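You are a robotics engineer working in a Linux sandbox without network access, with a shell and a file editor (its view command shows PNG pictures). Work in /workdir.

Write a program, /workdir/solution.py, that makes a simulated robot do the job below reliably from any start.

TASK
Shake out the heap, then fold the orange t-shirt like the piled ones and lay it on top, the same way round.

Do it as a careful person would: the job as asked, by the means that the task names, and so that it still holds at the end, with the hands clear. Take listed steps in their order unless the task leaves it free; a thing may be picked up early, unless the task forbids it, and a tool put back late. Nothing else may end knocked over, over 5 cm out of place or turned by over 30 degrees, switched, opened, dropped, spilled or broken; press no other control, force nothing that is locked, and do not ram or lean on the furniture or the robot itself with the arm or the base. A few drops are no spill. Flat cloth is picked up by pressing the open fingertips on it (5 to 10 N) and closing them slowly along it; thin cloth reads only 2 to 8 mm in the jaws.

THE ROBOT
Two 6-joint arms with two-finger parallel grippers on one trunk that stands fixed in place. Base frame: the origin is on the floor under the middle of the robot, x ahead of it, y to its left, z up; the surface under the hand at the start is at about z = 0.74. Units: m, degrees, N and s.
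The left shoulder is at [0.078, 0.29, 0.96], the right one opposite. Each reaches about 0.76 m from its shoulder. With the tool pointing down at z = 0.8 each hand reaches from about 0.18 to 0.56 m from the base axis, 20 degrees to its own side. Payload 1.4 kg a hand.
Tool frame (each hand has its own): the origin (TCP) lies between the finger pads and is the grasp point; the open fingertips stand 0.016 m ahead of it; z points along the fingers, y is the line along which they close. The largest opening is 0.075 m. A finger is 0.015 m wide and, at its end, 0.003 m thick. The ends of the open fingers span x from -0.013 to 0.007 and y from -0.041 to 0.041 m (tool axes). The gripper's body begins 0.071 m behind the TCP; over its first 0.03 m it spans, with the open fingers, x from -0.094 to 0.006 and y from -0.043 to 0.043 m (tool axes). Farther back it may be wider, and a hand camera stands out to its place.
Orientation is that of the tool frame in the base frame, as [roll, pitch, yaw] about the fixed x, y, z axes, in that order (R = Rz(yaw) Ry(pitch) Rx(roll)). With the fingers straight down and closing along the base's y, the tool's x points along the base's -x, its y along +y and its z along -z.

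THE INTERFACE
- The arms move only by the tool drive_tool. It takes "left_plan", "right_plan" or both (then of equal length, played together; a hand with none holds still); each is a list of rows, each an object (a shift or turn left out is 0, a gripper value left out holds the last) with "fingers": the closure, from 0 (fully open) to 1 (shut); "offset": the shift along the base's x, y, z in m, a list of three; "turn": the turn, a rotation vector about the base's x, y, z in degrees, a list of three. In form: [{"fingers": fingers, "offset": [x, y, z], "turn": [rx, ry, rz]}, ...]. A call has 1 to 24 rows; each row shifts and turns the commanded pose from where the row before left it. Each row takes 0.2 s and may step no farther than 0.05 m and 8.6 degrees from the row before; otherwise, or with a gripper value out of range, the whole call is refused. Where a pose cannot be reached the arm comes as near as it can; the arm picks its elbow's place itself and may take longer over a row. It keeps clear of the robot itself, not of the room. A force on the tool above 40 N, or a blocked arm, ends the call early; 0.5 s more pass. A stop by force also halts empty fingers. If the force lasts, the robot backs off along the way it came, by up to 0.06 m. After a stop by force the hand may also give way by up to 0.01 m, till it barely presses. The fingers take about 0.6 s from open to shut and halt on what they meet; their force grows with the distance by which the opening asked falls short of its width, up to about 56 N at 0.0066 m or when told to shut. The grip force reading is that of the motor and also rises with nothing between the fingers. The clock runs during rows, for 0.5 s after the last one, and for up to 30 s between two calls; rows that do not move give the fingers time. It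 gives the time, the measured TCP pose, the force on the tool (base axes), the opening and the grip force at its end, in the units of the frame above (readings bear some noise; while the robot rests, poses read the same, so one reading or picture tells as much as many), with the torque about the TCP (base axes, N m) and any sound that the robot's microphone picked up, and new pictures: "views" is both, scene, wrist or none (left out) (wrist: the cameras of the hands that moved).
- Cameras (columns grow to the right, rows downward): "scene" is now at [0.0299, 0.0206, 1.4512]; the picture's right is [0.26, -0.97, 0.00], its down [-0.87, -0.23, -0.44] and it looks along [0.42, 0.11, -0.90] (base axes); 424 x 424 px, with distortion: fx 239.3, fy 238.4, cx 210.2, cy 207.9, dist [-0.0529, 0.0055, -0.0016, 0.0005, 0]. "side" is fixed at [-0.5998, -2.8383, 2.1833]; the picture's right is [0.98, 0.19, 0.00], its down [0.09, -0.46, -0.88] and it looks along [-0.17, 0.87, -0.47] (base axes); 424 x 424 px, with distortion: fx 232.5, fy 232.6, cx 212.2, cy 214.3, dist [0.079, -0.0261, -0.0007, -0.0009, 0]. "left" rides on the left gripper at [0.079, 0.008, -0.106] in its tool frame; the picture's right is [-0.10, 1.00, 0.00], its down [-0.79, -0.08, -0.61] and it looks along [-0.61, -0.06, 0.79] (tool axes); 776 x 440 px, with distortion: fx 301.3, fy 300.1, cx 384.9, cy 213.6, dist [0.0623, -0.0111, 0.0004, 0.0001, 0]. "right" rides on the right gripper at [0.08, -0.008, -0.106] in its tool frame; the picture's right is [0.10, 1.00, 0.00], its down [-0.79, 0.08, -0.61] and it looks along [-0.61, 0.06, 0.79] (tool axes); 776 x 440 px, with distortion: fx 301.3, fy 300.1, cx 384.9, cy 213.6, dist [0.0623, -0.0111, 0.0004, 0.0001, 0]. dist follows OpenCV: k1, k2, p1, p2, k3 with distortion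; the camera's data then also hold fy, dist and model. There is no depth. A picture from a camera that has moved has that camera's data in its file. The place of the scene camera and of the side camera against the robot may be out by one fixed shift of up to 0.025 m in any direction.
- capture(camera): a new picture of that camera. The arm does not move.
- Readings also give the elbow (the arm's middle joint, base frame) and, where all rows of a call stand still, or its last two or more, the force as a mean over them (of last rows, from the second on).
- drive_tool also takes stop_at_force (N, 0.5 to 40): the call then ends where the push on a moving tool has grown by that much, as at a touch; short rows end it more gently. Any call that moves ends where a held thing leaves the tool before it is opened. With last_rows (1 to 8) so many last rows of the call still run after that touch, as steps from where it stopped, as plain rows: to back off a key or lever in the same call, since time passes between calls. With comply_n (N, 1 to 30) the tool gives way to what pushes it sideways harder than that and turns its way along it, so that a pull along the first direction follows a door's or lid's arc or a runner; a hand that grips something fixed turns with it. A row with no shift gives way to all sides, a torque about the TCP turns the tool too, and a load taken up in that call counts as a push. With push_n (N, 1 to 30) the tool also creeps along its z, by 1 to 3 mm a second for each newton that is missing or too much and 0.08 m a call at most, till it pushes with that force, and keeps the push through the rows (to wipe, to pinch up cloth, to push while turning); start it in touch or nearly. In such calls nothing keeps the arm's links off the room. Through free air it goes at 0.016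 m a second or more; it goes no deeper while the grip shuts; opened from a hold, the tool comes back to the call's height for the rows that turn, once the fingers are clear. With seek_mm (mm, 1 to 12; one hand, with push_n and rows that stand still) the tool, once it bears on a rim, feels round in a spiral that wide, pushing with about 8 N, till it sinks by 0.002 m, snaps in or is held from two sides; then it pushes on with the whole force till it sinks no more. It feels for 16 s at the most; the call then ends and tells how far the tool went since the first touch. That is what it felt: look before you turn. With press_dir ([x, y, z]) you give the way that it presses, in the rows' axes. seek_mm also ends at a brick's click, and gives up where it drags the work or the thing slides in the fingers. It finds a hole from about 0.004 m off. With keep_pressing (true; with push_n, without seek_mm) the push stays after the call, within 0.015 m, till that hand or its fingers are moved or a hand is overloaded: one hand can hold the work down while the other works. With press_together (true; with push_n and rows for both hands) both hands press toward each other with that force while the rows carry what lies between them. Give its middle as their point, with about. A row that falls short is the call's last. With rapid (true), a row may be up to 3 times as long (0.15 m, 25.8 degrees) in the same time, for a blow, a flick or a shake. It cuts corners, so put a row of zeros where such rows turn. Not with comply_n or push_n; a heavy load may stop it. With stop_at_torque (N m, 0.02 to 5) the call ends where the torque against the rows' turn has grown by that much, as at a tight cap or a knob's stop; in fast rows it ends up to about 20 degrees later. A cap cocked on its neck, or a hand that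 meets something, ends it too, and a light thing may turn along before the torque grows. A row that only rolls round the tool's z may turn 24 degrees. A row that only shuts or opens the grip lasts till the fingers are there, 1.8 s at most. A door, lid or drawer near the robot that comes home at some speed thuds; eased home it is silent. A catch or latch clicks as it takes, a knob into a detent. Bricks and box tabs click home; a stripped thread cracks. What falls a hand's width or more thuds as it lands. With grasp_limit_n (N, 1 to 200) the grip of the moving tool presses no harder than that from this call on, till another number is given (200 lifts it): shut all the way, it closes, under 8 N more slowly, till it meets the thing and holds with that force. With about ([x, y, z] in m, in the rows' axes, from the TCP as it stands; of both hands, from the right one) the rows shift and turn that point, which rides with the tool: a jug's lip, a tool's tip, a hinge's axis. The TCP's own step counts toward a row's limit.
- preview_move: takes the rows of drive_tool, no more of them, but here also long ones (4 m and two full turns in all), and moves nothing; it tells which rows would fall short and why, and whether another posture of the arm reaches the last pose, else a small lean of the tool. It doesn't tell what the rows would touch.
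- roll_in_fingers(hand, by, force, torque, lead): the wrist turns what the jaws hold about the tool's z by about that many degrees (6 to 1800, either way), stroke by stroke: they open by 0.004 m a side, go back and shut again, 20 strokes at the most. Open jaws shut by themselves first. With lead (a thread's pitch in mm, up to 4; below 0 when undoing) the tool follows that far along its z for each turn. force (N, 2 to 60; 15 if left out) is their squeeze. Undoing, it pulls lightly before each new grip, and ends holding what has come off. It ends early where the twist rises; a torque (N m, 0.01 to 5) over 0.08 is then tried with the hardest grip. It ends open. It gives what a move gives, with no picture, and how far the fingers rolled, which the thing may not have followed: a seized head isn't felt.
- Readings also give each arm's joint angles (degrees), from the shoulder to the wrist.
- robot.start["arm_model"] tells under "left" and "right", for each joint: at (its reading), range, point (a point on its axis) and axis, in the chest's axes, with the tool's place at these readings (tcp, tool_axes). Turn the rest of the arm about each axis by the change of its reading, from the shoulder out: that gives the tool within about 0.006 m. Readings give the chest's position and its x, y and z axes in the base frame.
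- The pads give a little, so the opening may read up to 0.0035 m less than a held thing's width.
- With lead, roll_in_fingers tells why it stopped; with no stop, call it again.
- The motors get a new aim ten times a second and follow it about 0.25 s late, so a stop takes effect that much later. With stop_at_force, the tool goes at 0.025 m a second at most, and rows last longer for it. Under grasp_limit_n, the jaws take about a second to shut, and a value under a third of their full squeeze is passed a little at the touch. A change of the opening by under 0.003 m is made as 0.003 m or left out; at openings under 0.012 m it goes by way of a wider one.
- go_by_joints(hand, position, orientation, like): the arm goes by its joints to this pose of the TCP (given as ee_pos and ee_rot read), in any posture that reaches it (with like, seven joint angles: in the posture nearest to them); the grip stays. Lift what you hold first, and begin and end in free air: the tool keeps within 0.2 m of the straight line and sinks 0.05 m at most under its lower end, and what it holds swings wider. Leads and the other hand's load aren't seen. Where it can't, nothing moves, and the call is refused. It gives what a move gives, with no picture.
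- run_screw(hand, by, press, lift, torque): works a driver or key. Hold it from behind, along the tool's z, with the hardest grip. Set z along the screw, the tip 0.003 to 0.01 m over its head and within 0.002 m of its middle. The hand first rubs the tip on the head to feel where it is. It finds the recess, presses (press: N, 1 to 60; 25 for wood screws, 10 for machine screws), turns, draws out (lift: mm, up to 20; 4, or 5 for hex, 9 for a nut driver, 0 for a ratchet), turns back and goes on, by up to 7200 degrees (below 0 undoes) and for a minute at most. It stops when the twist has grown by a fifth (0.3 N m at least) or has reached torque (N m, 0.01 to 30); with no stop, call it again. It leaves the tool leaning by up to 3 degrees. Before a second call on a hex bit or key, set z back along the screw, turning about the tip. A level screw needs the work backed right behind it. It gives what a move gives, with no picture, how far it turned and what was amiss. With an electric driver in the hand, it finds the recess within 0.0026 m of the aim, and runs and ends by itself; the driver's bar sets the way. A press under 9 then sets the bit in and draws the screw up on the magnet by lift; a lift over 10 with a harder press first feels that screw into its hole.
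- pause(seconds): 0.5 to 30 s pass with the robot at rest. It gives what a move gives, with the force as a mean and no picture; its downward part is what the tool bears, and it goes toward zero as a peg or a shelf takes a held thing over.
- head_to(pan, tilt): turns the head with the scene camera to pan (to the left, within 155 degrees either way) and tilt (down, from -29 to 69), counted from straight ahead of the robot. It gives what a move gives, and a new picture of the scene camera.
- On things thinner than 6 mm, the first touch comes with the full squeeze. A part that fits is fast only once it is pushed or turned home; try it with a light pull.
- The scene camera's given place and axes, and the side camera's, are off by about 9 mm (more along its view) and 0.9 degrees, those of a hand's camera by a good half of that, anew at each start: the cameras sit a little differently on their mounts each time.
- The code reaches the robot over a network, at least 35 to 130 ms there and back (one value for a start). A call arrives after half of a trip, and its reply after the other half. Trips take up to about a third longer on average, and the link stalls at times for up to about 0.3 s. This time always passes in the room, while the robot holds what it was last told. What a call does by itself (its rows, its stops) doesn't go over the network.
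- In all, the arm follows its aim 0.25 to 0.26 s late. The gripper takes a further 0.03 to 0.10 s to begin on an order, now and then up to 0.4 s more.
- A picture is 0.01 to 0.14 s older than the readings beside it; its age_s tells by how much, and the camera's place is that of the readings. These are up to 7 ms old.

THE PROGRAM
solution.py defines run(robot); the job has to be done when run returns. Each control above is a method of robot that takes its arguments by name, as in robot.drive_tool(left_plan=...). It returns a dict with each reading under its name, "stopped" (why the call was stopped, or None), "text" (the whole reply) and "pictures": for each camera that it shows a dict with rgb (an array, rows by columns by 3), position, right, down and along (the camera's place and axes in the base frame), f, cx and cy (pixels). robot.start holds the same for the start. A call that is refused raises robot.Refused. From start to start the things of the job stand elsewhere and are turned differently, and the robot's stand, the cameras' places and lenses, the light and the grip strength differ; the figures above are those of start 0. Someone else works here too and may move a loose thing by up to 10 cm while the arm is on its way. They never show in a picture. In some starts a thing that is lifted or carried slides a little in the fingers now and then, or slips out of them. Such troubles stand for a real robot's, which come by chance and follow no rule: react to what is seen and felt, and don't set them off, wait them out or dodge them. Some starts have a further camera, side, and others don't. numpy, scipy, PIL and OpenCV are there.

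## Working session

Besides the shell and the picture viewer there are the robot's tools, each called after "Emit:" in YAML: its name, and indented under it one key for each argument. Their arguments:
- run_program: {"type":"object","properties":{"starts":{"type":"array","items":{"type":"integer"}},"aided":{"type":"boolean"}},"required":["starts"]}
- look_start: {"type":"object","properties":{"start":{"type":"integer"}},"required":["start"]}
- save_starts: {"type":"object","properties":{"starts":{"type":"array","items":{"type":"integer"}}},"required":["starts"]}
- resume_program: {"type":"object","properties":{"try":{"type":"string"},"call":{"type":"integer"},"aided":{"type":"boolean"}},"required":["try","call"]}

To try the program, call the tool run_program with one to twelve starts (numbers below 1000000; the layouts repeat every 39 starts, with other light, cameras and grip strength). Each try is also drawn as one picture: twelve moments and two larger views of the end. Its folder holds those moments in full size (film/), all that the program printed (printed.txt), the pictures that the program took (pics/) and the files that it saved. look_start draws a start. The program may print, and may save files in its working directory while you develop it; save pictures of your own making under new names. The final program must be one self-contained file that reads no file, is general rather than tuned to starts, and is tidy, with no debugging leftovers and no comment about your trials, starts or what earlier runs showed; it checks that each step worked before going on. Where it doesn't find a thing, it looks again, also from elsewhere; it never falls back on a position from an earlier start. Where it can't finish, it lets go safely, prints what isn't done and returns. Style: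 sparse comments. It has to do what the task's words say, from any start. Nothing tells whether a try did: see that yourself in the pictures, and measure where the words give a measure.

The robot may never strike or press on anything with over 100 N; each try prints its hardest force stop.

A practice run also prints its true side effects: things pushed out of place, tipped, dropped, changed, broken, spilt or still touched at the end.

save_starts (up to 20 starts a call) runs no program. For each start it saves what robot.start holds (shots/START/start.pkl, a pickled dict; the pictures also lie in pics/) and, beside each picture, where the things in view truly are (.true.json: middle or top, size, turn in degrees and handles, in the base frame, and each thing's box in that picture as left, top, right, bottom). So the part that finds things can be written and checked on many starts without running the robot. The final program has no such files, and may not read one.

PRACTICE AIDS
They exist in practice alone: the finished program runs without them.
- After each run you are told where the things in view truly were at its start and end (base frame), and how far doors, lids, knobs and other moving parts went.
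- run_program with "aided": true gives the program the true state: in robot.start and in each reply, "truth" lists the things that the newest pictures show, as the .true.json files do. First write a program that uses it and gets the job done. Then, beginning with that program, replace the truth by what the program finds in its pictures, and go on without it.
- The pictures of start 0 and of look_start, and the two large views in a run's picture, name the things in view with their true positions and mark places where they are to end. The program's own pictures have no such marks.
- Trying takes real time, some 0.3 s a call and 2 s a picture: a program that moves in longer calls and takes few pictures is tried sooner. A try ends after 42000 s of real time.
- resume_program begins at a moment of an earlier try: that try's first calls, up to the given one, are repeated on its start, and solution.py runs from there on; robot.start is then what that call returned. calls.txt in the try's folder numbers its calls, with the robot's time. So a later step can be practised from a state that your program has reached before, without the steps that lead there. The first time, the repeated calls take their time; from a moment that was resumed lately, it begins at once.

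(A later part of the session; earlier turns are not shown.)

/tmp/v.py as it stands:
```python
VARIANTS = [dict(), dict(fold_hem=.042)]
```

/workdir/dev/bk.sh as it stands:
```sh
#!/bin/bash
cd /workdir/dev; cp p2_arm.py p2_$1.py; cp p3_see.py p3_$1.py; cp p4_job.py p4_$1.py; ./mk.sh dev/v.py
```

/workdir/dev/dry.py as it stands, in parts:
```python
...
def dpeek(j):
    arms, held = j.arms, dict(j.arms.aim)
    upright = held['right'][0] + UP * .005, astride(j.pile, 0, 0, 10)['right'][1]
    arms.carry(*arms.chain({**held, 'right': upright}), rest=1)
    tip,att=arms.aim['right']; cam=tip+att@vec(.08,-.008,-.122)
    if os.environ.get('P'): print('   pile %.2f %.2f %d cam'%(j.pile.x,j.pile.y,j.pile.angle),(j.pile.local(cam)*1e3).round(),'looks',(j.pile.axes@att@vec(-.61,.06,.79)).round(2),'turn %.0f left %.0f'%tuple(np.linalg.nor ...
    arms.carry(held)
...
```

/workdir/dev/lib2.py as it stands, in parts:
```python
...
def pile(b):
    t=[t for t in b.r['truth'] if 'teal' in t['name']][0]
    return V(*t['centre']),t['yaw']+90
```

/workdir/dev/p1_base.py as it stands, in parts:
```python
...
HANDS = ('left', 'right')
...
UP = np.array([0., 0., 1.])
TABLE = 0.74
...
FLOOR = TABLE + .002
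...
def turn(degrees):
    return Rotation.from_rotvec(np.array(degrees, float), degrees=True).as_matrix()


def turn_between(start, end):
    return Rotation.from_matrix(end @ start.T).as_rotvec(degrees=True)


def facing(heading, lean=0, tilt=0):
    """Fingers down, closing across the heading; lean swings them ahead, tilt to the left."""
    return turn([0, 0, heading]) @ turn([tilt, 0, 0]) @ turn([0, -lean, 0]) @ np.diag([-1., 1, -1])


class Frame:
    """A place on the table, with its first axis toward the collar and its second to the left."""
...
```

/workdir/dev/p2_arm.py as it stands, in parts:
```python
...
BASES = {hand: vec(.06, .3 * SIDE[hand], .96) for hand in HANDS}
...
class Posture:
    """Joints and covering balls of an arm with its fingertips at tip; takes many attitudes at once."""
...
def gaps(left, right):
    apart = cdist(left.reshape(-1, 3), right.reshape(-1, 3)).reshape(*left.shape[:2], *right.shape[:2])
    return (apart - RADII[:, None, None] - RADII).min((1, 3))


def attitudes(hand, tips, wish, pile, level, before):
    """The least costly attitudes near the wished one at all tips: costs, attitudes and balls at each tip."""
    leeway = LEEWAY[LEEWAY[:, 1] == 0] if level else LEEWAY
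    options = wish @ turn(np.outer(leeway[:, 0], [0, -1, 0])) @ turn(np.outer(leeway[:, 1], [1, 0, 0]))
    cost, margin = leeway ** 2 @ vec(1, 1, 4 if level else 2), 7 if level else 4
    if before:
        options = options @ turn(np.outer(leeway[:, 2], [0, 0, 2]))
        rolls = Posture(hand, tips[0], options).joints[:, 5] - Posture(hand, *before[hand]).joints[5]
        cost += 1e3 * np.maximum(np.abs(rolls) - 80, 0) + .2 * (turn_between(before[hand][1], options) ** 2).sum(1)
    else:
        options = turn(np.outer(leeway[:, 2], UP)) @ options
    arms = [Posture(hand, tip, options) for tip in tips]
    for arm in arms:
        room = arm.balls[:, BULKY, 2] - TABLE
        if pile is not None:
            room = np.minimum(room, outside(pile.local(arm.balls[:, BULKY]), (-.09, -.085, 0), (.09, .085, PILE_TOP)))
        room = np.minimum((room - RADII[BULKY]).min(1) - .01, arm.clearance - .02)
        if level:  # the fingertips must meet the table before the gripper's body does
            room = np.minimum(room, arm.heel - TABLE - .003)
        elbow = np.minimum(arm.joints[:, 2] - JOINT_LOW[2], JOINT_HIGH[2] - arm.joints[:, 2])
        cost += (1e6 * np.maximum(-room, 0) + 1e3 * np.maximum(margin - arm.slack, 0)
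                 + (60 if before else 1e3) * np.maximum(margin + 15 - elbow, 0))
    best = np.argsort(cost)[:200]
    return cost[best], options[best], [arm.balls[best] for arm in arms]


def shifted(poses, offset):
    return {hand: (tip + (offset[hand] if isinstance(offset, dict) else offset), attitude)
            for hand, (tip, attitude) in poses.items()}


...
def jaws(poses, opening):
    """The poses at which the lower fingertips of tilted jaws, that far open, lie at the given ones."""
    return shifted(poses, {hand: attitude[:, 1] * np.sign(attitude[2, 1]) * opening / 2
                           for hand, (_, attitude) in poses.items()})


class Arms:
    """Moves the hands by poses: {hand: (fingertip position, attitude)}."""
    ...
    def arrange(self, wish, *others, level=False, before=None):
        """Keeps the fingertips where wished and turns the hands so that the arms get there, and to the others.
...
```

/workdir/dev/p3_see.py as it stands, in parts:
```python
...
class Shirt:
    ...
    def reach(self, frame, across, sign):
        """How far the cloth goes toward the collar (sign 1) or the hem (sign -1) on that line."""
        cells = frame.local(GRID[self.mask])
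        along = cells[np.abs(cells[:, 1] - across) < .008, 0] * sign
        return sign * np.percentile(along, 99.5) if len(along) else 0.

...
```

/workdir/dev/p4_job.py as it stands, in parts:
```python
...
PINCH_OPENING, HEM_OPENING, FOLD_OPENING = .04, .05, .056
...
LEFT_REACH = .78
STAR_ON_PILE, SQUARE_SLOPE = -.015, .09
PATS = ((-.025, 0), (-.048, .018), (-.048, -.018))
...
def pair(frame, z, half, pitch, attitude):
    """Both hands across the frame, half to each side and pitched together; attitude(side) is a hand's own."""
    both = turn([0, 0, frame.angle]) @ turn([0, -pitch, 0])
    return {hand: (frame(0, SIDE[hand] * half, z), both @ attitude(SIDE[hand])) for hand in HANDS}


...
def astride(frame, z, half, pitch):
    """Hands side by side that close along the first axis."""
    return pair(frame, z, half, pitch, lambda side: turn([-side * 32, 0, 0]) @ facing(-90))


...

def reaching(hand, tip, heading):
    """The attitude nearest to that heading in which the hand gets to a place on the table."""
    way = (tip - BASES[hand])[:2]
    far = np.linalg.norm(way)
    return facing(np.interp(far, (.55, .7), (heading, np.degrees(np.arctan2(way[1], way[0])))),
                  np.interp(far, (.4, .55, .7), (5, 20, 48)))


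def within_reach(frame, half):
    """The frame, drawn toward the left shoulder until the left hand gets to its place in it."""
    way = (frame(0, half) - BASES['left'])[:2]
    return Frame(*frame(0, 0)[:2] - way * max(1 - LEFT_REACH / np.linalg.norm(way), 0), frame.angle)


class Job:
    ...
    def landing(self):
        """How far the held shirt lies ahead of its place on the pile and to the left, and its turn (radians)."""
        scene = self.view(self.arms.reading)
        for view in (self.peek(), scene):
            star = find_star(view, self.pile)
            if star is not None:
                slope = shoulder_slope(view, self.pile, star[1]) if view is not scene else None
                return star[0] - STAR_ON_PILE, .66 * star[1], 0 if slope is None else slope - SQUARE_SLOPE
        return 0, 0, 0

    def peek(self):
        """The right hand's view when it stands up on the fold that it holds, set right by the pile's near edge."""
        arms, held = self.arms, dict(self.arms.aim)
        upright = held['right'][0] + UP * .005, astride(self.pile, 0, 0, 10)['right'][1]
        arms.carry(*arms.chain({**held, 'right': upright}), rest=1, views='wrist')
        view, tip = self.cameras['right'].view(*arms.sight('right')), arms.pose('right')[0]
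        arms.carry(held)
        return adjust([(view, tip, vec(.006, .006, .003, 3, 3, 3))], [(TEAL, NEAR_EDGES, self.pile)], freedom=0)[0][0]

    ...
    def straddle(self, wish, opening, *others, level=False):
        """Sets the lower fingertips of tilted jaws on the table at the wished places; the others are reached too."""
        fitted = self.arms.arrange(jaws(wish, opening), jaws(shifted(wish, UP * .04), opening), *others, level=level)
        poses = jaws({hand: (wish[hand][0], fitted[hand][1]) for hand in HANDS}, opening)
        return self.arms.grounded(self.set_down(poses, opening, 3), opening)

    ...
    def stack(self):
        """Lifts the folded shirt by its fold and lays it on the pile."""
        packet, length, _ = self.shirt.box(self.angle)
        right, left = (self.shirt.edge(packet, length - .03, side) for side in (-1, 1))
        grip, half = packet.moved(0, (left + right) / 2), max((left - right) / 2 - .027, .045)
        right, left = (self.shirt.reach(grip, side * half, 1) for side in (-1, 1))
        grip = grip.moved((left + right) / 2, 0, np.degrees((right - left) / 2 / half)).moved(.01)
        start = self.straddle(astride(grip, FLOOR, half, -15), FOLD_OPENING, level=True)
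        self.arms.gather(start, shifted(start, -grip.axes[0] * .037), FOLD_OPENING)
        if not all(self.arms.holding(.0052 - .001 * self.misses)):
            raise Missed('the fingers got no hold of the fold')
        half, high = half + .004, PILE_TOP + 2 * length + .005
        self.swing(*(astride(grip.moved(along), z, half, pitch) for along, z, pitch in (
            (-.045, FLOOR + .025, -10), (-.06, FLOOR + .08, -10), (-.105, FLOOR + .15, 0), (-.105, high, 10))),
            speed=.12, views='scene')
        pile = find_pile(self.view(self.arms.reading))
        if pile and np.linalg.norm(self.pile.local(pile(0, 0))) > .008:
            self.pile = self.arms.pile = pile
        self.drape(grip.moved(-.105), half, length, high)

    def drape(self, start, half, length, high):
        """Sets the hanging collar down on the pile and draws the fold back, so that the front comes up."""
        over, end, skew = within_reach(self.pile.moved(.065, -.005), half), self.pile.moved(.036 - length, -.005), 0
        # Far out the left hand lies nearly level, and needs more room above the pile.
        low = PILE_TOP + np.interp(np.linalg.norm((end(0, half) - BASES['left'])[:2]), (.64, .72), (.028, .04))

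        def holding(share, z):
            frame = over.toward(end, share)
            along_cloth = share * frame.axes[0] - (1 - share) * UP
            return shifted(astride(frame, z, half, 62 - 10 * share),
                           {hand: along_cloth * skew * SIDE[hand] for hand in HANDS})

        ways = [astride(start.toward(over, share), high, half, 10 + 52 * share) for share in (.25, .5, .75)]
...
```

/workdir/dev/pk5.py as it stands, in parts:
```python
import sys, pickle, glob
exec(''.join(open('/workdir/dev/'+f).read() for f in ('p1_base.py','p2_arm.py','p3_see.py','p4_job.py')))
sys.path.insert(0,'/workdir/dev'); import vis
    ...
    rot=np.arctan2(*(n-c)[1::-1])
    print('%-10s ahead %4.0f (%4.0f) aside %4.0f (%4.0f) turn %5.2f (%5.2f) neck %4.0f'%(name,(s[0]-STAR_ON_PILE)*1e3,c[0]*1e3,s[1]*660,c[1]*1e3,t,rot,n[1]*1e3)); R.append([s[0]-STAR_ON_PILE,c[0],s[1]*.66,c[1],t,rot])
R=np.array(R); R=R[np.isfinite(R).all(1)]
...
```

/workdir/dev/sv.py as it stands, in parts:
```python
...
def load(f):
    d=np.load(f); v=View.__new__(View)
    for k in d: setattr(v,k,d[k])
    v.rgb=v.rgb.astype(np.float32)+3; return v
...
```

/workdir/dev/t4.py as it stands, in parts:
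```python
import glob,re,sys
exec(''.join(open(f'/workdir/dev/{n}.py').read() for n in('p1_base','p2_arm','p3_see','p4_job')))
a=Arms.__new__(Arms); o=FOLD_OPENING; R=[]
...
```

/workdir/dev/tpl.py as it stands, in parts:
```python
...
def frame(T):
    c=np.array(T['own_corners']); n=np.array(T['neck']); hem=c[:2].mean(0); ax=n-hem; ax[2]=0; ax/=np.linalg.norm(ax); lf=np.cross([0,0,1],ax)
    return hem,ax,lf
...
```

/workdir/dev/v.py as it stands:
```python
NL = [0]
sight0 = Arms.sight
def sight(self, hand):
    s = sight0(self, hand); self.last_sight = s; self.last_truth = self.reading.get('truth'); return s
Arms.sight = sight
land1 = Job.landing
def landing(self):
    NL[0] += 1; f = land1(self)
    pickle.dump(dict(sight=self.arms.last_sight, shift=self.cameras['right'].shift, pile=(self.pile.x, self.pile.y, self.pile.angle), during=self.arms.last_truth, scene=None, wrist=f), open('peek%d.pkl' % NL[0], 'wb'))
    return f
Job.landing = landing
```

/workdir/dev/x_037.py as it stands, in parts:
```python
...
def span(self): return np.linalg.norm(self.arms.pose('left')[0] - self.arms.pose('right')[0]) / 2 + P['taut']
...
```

View /workdir/m.png

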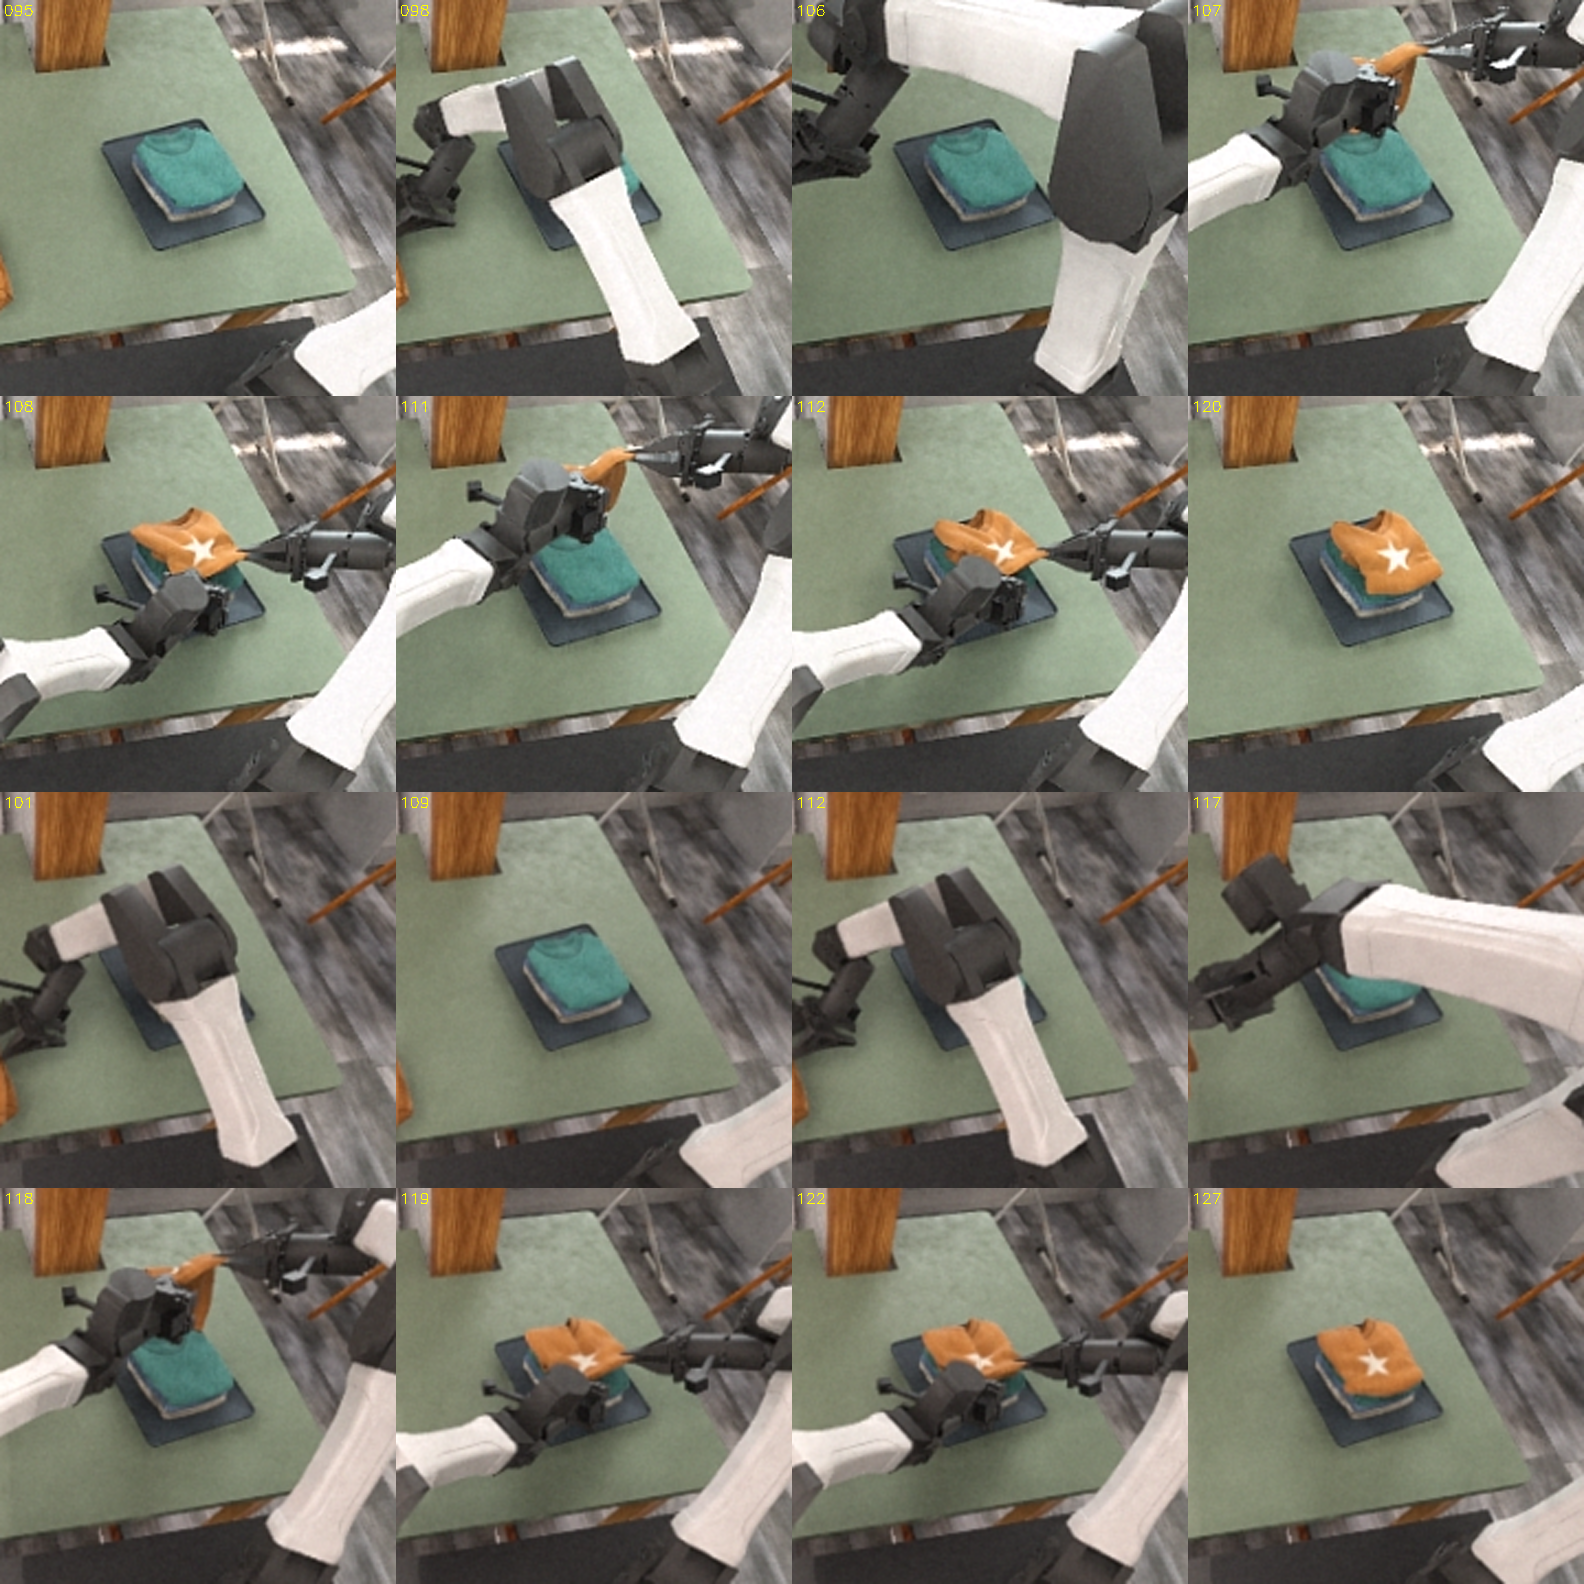

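```bash
cd /workdir/dev; python3 - <<'E'
def sub(f,a,b):
    s=open(f).read(); assert s.count(a)==1,(f,a,s.count(a)); open(f,'w').write(s.replace(a,b))
sub('p4_job.py','''    """Hands side by side that close along the first axis."""
    return pair(frame, z, half, pitch, lambda side: turn([-side * 32, 0, 0]) @ facing(-90))''','''    """Hands side by side that close along the first axis; the right one, its bulk below, is the more upright."""
    return pair(frame, z, half, pitch, lambda side: facing(-90, 42 if side > 0 else -27))''')
sub('p4_job.py',"astride(self.pile, 0, 0, 10)['right'][1]","facing(self.pile.angle - 90, -32, 10)")
sub('dry.py',"astride(j.pile, 0, 0, 10)['right'][1]","facing(j.pile.angle - 90, -32, 10)")
sub('p4_job.py','STAR_ON_PILE, SQUARE_SLOPE = -.015, .09','STAR_ON_PILE, SQUARE_SLOPE = (-.015, .003), .05')
sub('p4_job.py','''                return star[0] - STAR_ON_PILE, .66 * star[1], 0 if slope is None else slope - SQUARE_SLOPE''','''                return *(star - STAR_ON_PILE) * (1, .65), 0 if slope is None else slope - SQUARE_SLOPE''')
s=open('pk5.py').read().replace('s[0]-STAR_ON_PILE','s[0]-STAR_ON_PILE[0]').replace('s[1]*660','(s[1]-STAR_ON_PILE[1])*650').replace('s[1]*.66','(s[1]-STAR_ON_PILE[1])*.65'); open('pk5.py','w').write(s)
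exec(''.join(open(f'/workdir/dev/{n}.py').read() for n in('p1_base','p2_arm','p3_see','p4_job')))
print(np.abs(facing(-90,42)-turn([-42,0,0])@facing(-90)).max(), np.abs(facing(20-90,-32,10)-turn([0,0,20])@turn([0,-10,0])@turn([32,0,0])@facing(-90)).max())
E
cd ..; python3 --version; python3 dev/t4.py 4; (python3 dev/dry.py 0 1 2 3 4 5 6 7 8 9 & python3 dev/dry.py 10 11 12 13 14 15 16 17 18 19; wait) 2>&1 | cut -c1-300
```

```text
1.4857684113219932e-16 1.1102230246251565e-16
Python 3.13.15
t20 0.421  0.042   0 h0.047 dy 0.38 [ -4 -44  -9] [  5  22 -19] gap 41 sl 18 el 73 heel 0.746
t24 0.435  0.051   5 h0.048 dy 0.45 [  0 -42   0] [ 2 24 -9] gap 43 sl 13 el 70 heel 0.746
t28 0.443  0.064   5 h0.048 dy 0.30 [  0 -42   0] [ 2 24 -9] gap 43 sl 11 el 65 heel 0.746
t41 0.421  0.044   8 h0.047 dy 0.31 [  0 -42   0] [ 2 24 -9] gap 43 sl 15 el 73 heel 0.746
t61 0.441  0.080   4 h0.048 dy 0.31 [  0 -42   0] [ 2 24 -9] gap 43 sl 8 el 65 heel 0.746
t68 0.414  0.150   8 h0.047 dy 0.32 [  0 -42   0] [ 2 24 -9] gap 43 sl 2 el 52 heel 0.746
t49 0.429  0.068   8 h0.047 dy 0.32 [  0 -42   0] [ 2 24 -9] gap 43 sl 13 el 65 heel 0.746
t62 0.439  0.070   7 h0.047 dy 0.32 [  0 -42   0] [ 2 24 -9] gap 42 sl 12 el 63 heel 0.746
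t70 0.438  0.111  10 h0.045 dy 0.32 [  0 -42   0] [ 0 27  0] gap 39 sl -1 el 62 heel 0.746
167 0.392  0.047   3 h0.051 dy 0.43 [  0 -42   0] [ 2 24 -9] gap 50 sl 8 el 91 heel 0.746
179 0.429  0.070   5 h0.048 dy 0.32 [  0 -42   0] [ 2 24 -9] gap 43 sl 9 el 71 heel 0.746
187 0.415  0.106  15 h0.045 dy 0.32 [  0 -42   0] [ 0 27  0] gap 40 sl 4 el 66 heel 0.746
199 0.422  0.052   7 h0.047 dy 0.31 [  0 -42   0] [ 2 24 -9] gap 42 sl 14 el 72 heel 0.746
208 0.412  0.049  14 h0.047 dy 0.35 [  0 -42   0] [ 0 27  0] gap 43 sl 9 el 79 heel 0.746
225 0.424  0.036   7 h0.047 dy 0.38 [  0 -42   0] [ 2 24 -9] gap 42 sl 15 el 75 heel 0.746
0 t 186 {}
1 t 185 {}
2 t 185 {}
3 t 200 {}
4 t 202 {'park:307>travel': {'slackl': -2}}
5 t 200 {}
6 t 200 {}
7 t 202 {}
8 t 188 {'stack:1174>straddle': {'slackr': -3}, 'stack:1175>gather': {'slackr': -3}}
9 t 203 {}
10 t 202 {}
11 t 200 {}
12 t 204 {'stack:1174>straddle': {'slackr': -5}, 'stack:1175>gather': {'slackr': -5}}
13 t 203 {}
14 t 186 {}
15 t 201 {}
16 t 202 {}
17 t 201 {}
18 t 202 {}
19 t 201 {}
```

```bash
cd /workdir; V=1 python3 dev/dry.py 8 12 | cut -c1-160 | awk 'NR%5==1'; python3 - <<'E'
import pickle
s=pickle.load(open('shots/2/start.pkl','rb'))
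print(s['arm_model']['right']['range'])
E
grep -n "TRAY_HALF\|def tray_rim" -A1 dev/p4_job.py | head; for n in $(seq 0 31); do python3 - <<E
import json,os,glob
for m in ($n,$n+78,$n+117):
    f='shots/%d/pics/000_scene.true.json'%m
    if os.path.exists(f):
        p=[t for t in json.load(open(f))['things'] if 'teal' in t['name']]
        if p and p[0]['centre'][1]>-.245: print($n,p[0]['centre'],p[0]['yaw']+90)
        break
E
done
```

```text
stack:1174>straddle {'right': (array([0.453, 0.037, 0.793]), array([ 27.,  65.,  58.,  60.,  30., 114.]))}
stack:1174>straddle {'right': (array([0.456, 0.041, 0.772]), array([ 28.,  68.,  56.,  59.,  30., 115.]))}
stack:1174>straddle {'right': (array([0.45 , 0.032, 0.752]), array([ 27.,  69.,  59.,  57.,  29., 115.]))}
stack:1175>gather {'right': (array([0.447, 0.03 , 0.746]), array([ 27.,  68.,  62.,  54.,  29., 114.]))}
stack:1175>gather {'right': (array([0.437, 0.028, 0.742]), array([ 28.,  66.,  66.,  51.,  29., 115.]))}
stack:1174>straddle {'right': (array([0.453, 0.057, 0.793]), array([ 29.,  67.,  53.,  62.,  31., 117.]))}
stack:1174>straddle {'right': (array([0.456, 0.061, 0.772]), array([ 30.,  71.,  51.,  60.,  30., 117.]))}
stack:1174>straddle {'right': (array([0.45 , 0.052, 0.751]), array([ 29.,  71.,  54.,  58.,  29., 117.]))}
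stack:1175>gather {'right': (array([0.447, 0.049, 0.746]), array([ 29.,  70.,  57.,  56.,  29., 117.]))}
stack:1175>gather {'right': (array([0.437, 0.048, 0.742]), array([ 30.,  69.,  62.,  52.,  29., 117.]))}
[[-148.0, 173.0], [-88.0, 118.0], [0.0, 0.0], [2.0, 175.0], [-88.0, 88.0], [2.0, 178.0], [-118.0, 118.0]]
6:TRAY_HALF_WIDTH = .115
7-CREASE_AT_SHOULDER, CREASE_AT_HEM = .08, .053
--
176:    def tray_rim(self):
177-        """How far to the left the pile's tray goes where the shirt is folded."""
178:        return max(self.pile(x - self.pile.x, TRAY_HALF_WIDTH)[1] for x in (.36, .46))
179-
8 [0.404, -0.201, 0.794] -6.0
12 [0.368, -0.177, 0.794] -10.0
16 [0.361, -0.213, 0.794] -15.0
```

```bash
cd /workdir/dev; python3 - <<'E'
def sub(f,a,b):
    s=open(f).read(); assert s.count(a)==1,(f,a,s.count(a)); open(f,'w').write(s.replace(a,b))
sub('p2_arm.py','''        cost += (1e6 * np.maximum(-room, 0) + 1e3 * np.maximum(margin - arm.slack, 0)
''','''        cost += (1e6 * np.maximum(-room, 0) + 1e3 * np.maximum(margin - arm.slack, 0) + 3e3 * np.maximum(-arm.slack, 0)
''')
E
cd ..; python3 dev/t4.py 1 | grep "sl -\|sl [0-5] \|el [345]"; V=1 python3 dev/dry.py 8 12 16 4 | cut -c1-160 | awk 'NR%3==1 || /t [0-9]/'; python3 - <<'E'
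exec(''.join(open(f'/workdir/dev/{n}.py').read() for n in('p1_base','p2_arm','p3_see','p4_job')))
a=Arms.__new__(Arms); o=FOLD_OPENING
for x,y,an in ((.44,.08,0),(.44,.1,5),(.46,.1,5),(.46,.12,0),(.44,.15,8),(.46,.16,8),(.47,.05,5),(.49,.05,5)):
    grip=Frame(x,y,an); a.pile=Frame(.4,y-.31,0); wish=astride(grip,FLOOR,.047,-15); f=a.arrange(jaws(wish,o),jaws(shifted(wish,UP*.04),o),level=True)
    P=jaws({h:(wish[h][0],f[h][1]) for h in HANDS},o); A={h:Posture(h,*P[h]) for h in HANDS}; W=pair(grip,0,0,-15,lambda s:facing(-90))
    print(x,y,an,*[(W[h][1].T@turn_between(W[h][1],P[h][1])).round().astype(int) for h in HANDS],'gap %.0f'%(1e3*gaps(A['left'].balls[None],A['right'].balls[None])[0,0]),A['right'].joints.round(),A['right'].heel.round(3))
E
```

```text
t29 0.414  0.155   6 h0.047 dy 0.32 [  0 -42   0] [ 2 24 -9] gap 42 sl -1 el 55 heel 0.746
t31 0.426  0.104   8 h0.047 dy 0.32 [  0 -42   0] [ 2 24 -9] gap 43 sl 8 el 59 heel 0.746
t63 0.449  0.095  -2 h0.048 dy 0.50 [ -4 -44  -9] [  5  22 -19] gap 42 sl 10 el 54 heel 0.746
t68 0.414  0.150   8 h0.047 dy 0.32 [  0 -42   0] [ 2 24 -9] gap 43 sl 2 el 52 heel 0.746
t70 0.438  0.111  10 h0.045 dy 0.32 [  0 -42   0] [ 3 29 -9] gap 50 sl 12 el 47 heel 0.737
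187 0.415  0.106  15 h0.045 dy 0.32 [  0 -42   0] [ 0 27  0] gap 40 sl 4 el 66 heel 0.746
8 t 188 {}
12 t 204 {}
16 t 202 {}
park:307>travel {'left': (array([0.319, 0.258, 1.023]), array([-7.,  8., 87., 85., -1., -7.]))}
4 t 202 {'park:307>travel': {'slackl': -2}}
0.44 0.08 0 [ -4 -44  -9] [  5  22 -19] gap 41 [27. 69. 57. 65. 29. 98.] 0.746
0.44 0.1 5 [  0 -42   0] [ 2 24 -9] gap 42 [ 29.  68.  59.  61.  30. 106.] 0.746
0.46 0.1 5 [  0 -42   0] [ 3 29 -9] gap 54 [ 27.  73.  51.  63.  34. 104.] 0.737
0.46 0.12 0 [  0 -42   0] [ 2 24 -9] gap 42 [ 31.  70.  54.  60.  30. 113.] 0.746
0.44 0.15 8 [  0 -42   0] [ 4 39 -9] gap 79 [ 31.  76.  50.  57.  44. 107.] 0.719
0.46 0.16 8 [  0 -42   0] [ 4 44 -9] gap 90 [ 30.  85.  35.  62.  49. 107.] 0.71
0.47 0.05 5 [  0 -42   0] [ 2 24 -9] gap 42 [22. 71. 53. 67. 29. 98.] 0.746
0.49 0.05 5 [  0 -42   0] [ 0 27  0] gap 43 [ 22.  68.  58.  59.  30. 109.] 0.746
```

```bash
cd /workdir; python3 - <<'E'
exec(''.join(open(f'/workdir/dev/{n}.py').read() for n in('p1_base','p2_arm','p3_see','p4_job')))
a=Arms.__new__(Arms); o=FOLD_OPENING
for x,y,an in ((.425,.05,7),(.438,.111,10),(.46,.1,5),(.46,.12,0),(.414,.155,6),(.44,.15,8),(.46,.16,8),(.49,.05,5)):
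  grip=Frame(x,y,an); out='%s %s %s d%.3f'%(x,y,an,np.linalg.norm((grip(0,-.047)-BASES['right'])[:2]))
  for p in(-15,-12,-9,-6):
    a.pile=Frame(.4,y-.31,0); wish=astride(grip,FLOOR,.047,p); f=a.arrange(jaws(wish,o),jaws(shifted(wish,UP*.04),o),level=True)
    P=jaws({h:(wish[h][0],f[h][1]) for h in HANDS},o); A={h:Posture(h,*P[h]) for h in HANDS}; W=pair(grip,0,0,p,lambda s:facing(-90))
    out+=' | %s e%.0f r%.0f h%.3f'%((W['right'][1].T@turn_between(W['right'][1],P['right'][1])).round().astype(int)[1:],*A['right'].joints[[2,5]],A['right'].heel)
  print(out)
E
```

```text
0.425 0.05 7 d0.479 | [24 -9] e72 r98 h0.746 | [ 25 -10] e77 r98 h0.747 | [ 25 -10] e82 r99 h0.748 | [ 26 -10] e86 r99 h0.749
0.438 0.111 10 d0.531 | [29 -9] e48 r100 h0.737 | [ 25 -10] e53 r101 h0.747 | [ 25 -10] e60 r102 h0.748 | [ 26 -10] e66 r102 h0.749
0.46 0.1 5 d0.537 | [29 -9] e51 r104 h0.737 | [ 25 -10] e55 r105 h0.747 | [ 25 -10] e61 r105 h0.748 | [ 26 -10] e67 r105 h0.749
0.46 0.12 0 d0.547 | [24 -9] e54 r113 h0.746 | [ 28 -19] e44 r101 h0.738 | [ 29 -19] e53 r101 h0.739 | [ 25 -19] e57 r102 h0.749
0.414 0.155 6 d0.544 | [24 -9] e55 r113 h0.746 | [ 28 -19] e46 r100 h0.738 | [ 29 -19] e54 r100 h0.739 | [ 25 -19] e58 r101 h0.749
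0.44 0.15 8 d0.559 | [39 -9] e50 r107 h0.719 | [35 -9] e53 r107 h0.729 | [ 30 -10] e56 r108 h0.739 | [ 26 -10] e59 r109 h0.749
0.46 0.16 8 d0.580 | [44 -9] e35 r107 h0.710 | [45 -9] e44 r107 h0.711 | [ 35 -10] e44 r107 h0.730 | [ 31 -10] e48 r108 h0.740
0.49 0.05 5 d0.529 | [27  0] e58 r109 h0.746 | [27  0] e65 r109 h0.747 | [ 25 -10] e55 r98 h0.748 | [ 26 -10] e62 r98 h0.749
```

```bash
cd /workdir/dev; python3 - <<'E'
def sub(f,a,b):
    s=open(f).read(); assert s.count(a)==1,(f,a,s.count(a)); open(f,'w').write(s.replace(a,b))
sub('p2_arm.py','''            room = np.minimum(room, arm.heel - TABLE - .003)''','''            cost += 3e6 * np.maximum(TABLE + .003 - arm.heel, 0)''')
sub('p4_job.py','''        start = self.straddle(astride(grip, FLOOR, half, -15), FOLD_OPENING, level=True)''','''        pitch = np.interp(span('right', grip(0, -half)), (.51, .56), (-15, -9))
        start = self.straddle(astride(grip, FLOOR, half, pitch), FOLD_OPENING, level=True)''')
sub('p4_job.py','''def reaching(hand, tip, heading):''','''def span(hand, tip):
    """How far out from its base the arm has to reach."""
    return np.linalg.norm((tip - BASES[hand])[:2])


def reaching(hand, tip, heading):''')
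sub('p4_job.py','''    way = (tip - BASES[hand])[:2]
    far = np.linalg.norm(way)
''','''    way, far = tip - BASES[hand], span(hand, tip)
''')
sub('p4_job.py','''    way = (frame(0, half) - BASES['left'])[:2]
    return Frame(*frame(0, 0)[:2] - way * max(1 - LEFT_REACH / np.linalg.norm(way), 0), frame.angle)''','''    tip = frame(0, half)
    return Frame(*(frame(0, 0) - (tip - BASES['left']) * max(1 - LEFT_REACH / span('left', tip), 0))[:2], frame.angle)''')
sub('p4_job.py',"np.interp(np.linalg.norm((end(0, half) - BASES['left'])[:2]), (.64, .72), (.028, .04))","np.interp(span('left', end(0, half)), (.64, .72), (.028, .04))")
E
cd ..; python3 - <<'E'
exec(''.join(open(f'/workdir/dev/{n}.py').read() for n in('p1_base','p2_arm','p3_see','p4_job')))
a=Arms.__new__(Arms); o=FOLD_OPENING
for x,y,an in ((.425,.05,7),(.438,.111,10),(.46,.1,5),(.46,.12,0),(.414,.155,6),(.44,.15,8),(.46,.16,8),(.49,.05,5)):
    grip=Frame(x,y,an); p=np.interp(span('right', grip(0, -.047)), (.51, .56), (-15, -9)); out='%s %s %s p%.0f'%(x,y,an,p)
    a.pile=Frame(.4,y-.31,0); wish=astride(grip,FLOOR,.047,p); f=a.arrange(jaws(wish,o),jaws(shifted(wish,UP*.04),o),level=True)
    P=jaws({h:(wish[h][0],f[h][1]) for h in HANDS},o); A={h:Posture(h,*P[h]) for h in HANDS}; W=pair(grip,0,0,p,lambda s:facing(-90))
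    print(out,' | %s e%.0f r%.0f h%.3f'%((W['right'][1].T@turn_between(W['right'][1],P['right'][1])).round().astype(int)[1:],*A['right'].joints[[2,5]],A['right'].heel))
E
(python3 dev/dry.py 0 1 2 3 4 5 6 7 8 9 & python3 dev/dry.py 10 11 12 13 14 15 16 17 18 19; wait) 2>&1 | grep -v "{}" | cut -c1-300; dev/bk.sh 061
```

```text
0.425 0.05 7 p-15  | [24 -9] e72 r98 h0.746
0.438 0.111 10 p-12  | [ 25 -10] e52 r101 h0.747
0.46 0.1 5 p-12  | [ 25 -10] e55 r105 h0.747
0.46 0.12 0 p-11  | [ 23 -19] e45 r102 h0.747
0.414 0.155 6 p-11  | [ 23 -19] e46 r101 h0.747
0.44 0.15 8 p-9  | [ 25 -10] e52 r108 h0.748
0.46 0.16 8 p-9  | [ 30 -10] e39 r107 h0.739
0.49 0.05 5 p-13  | [27  0] e63 r109 h0.747
4 t 202 {'park:307>travel': {'slackl': -2}}
1419 solution.py
```

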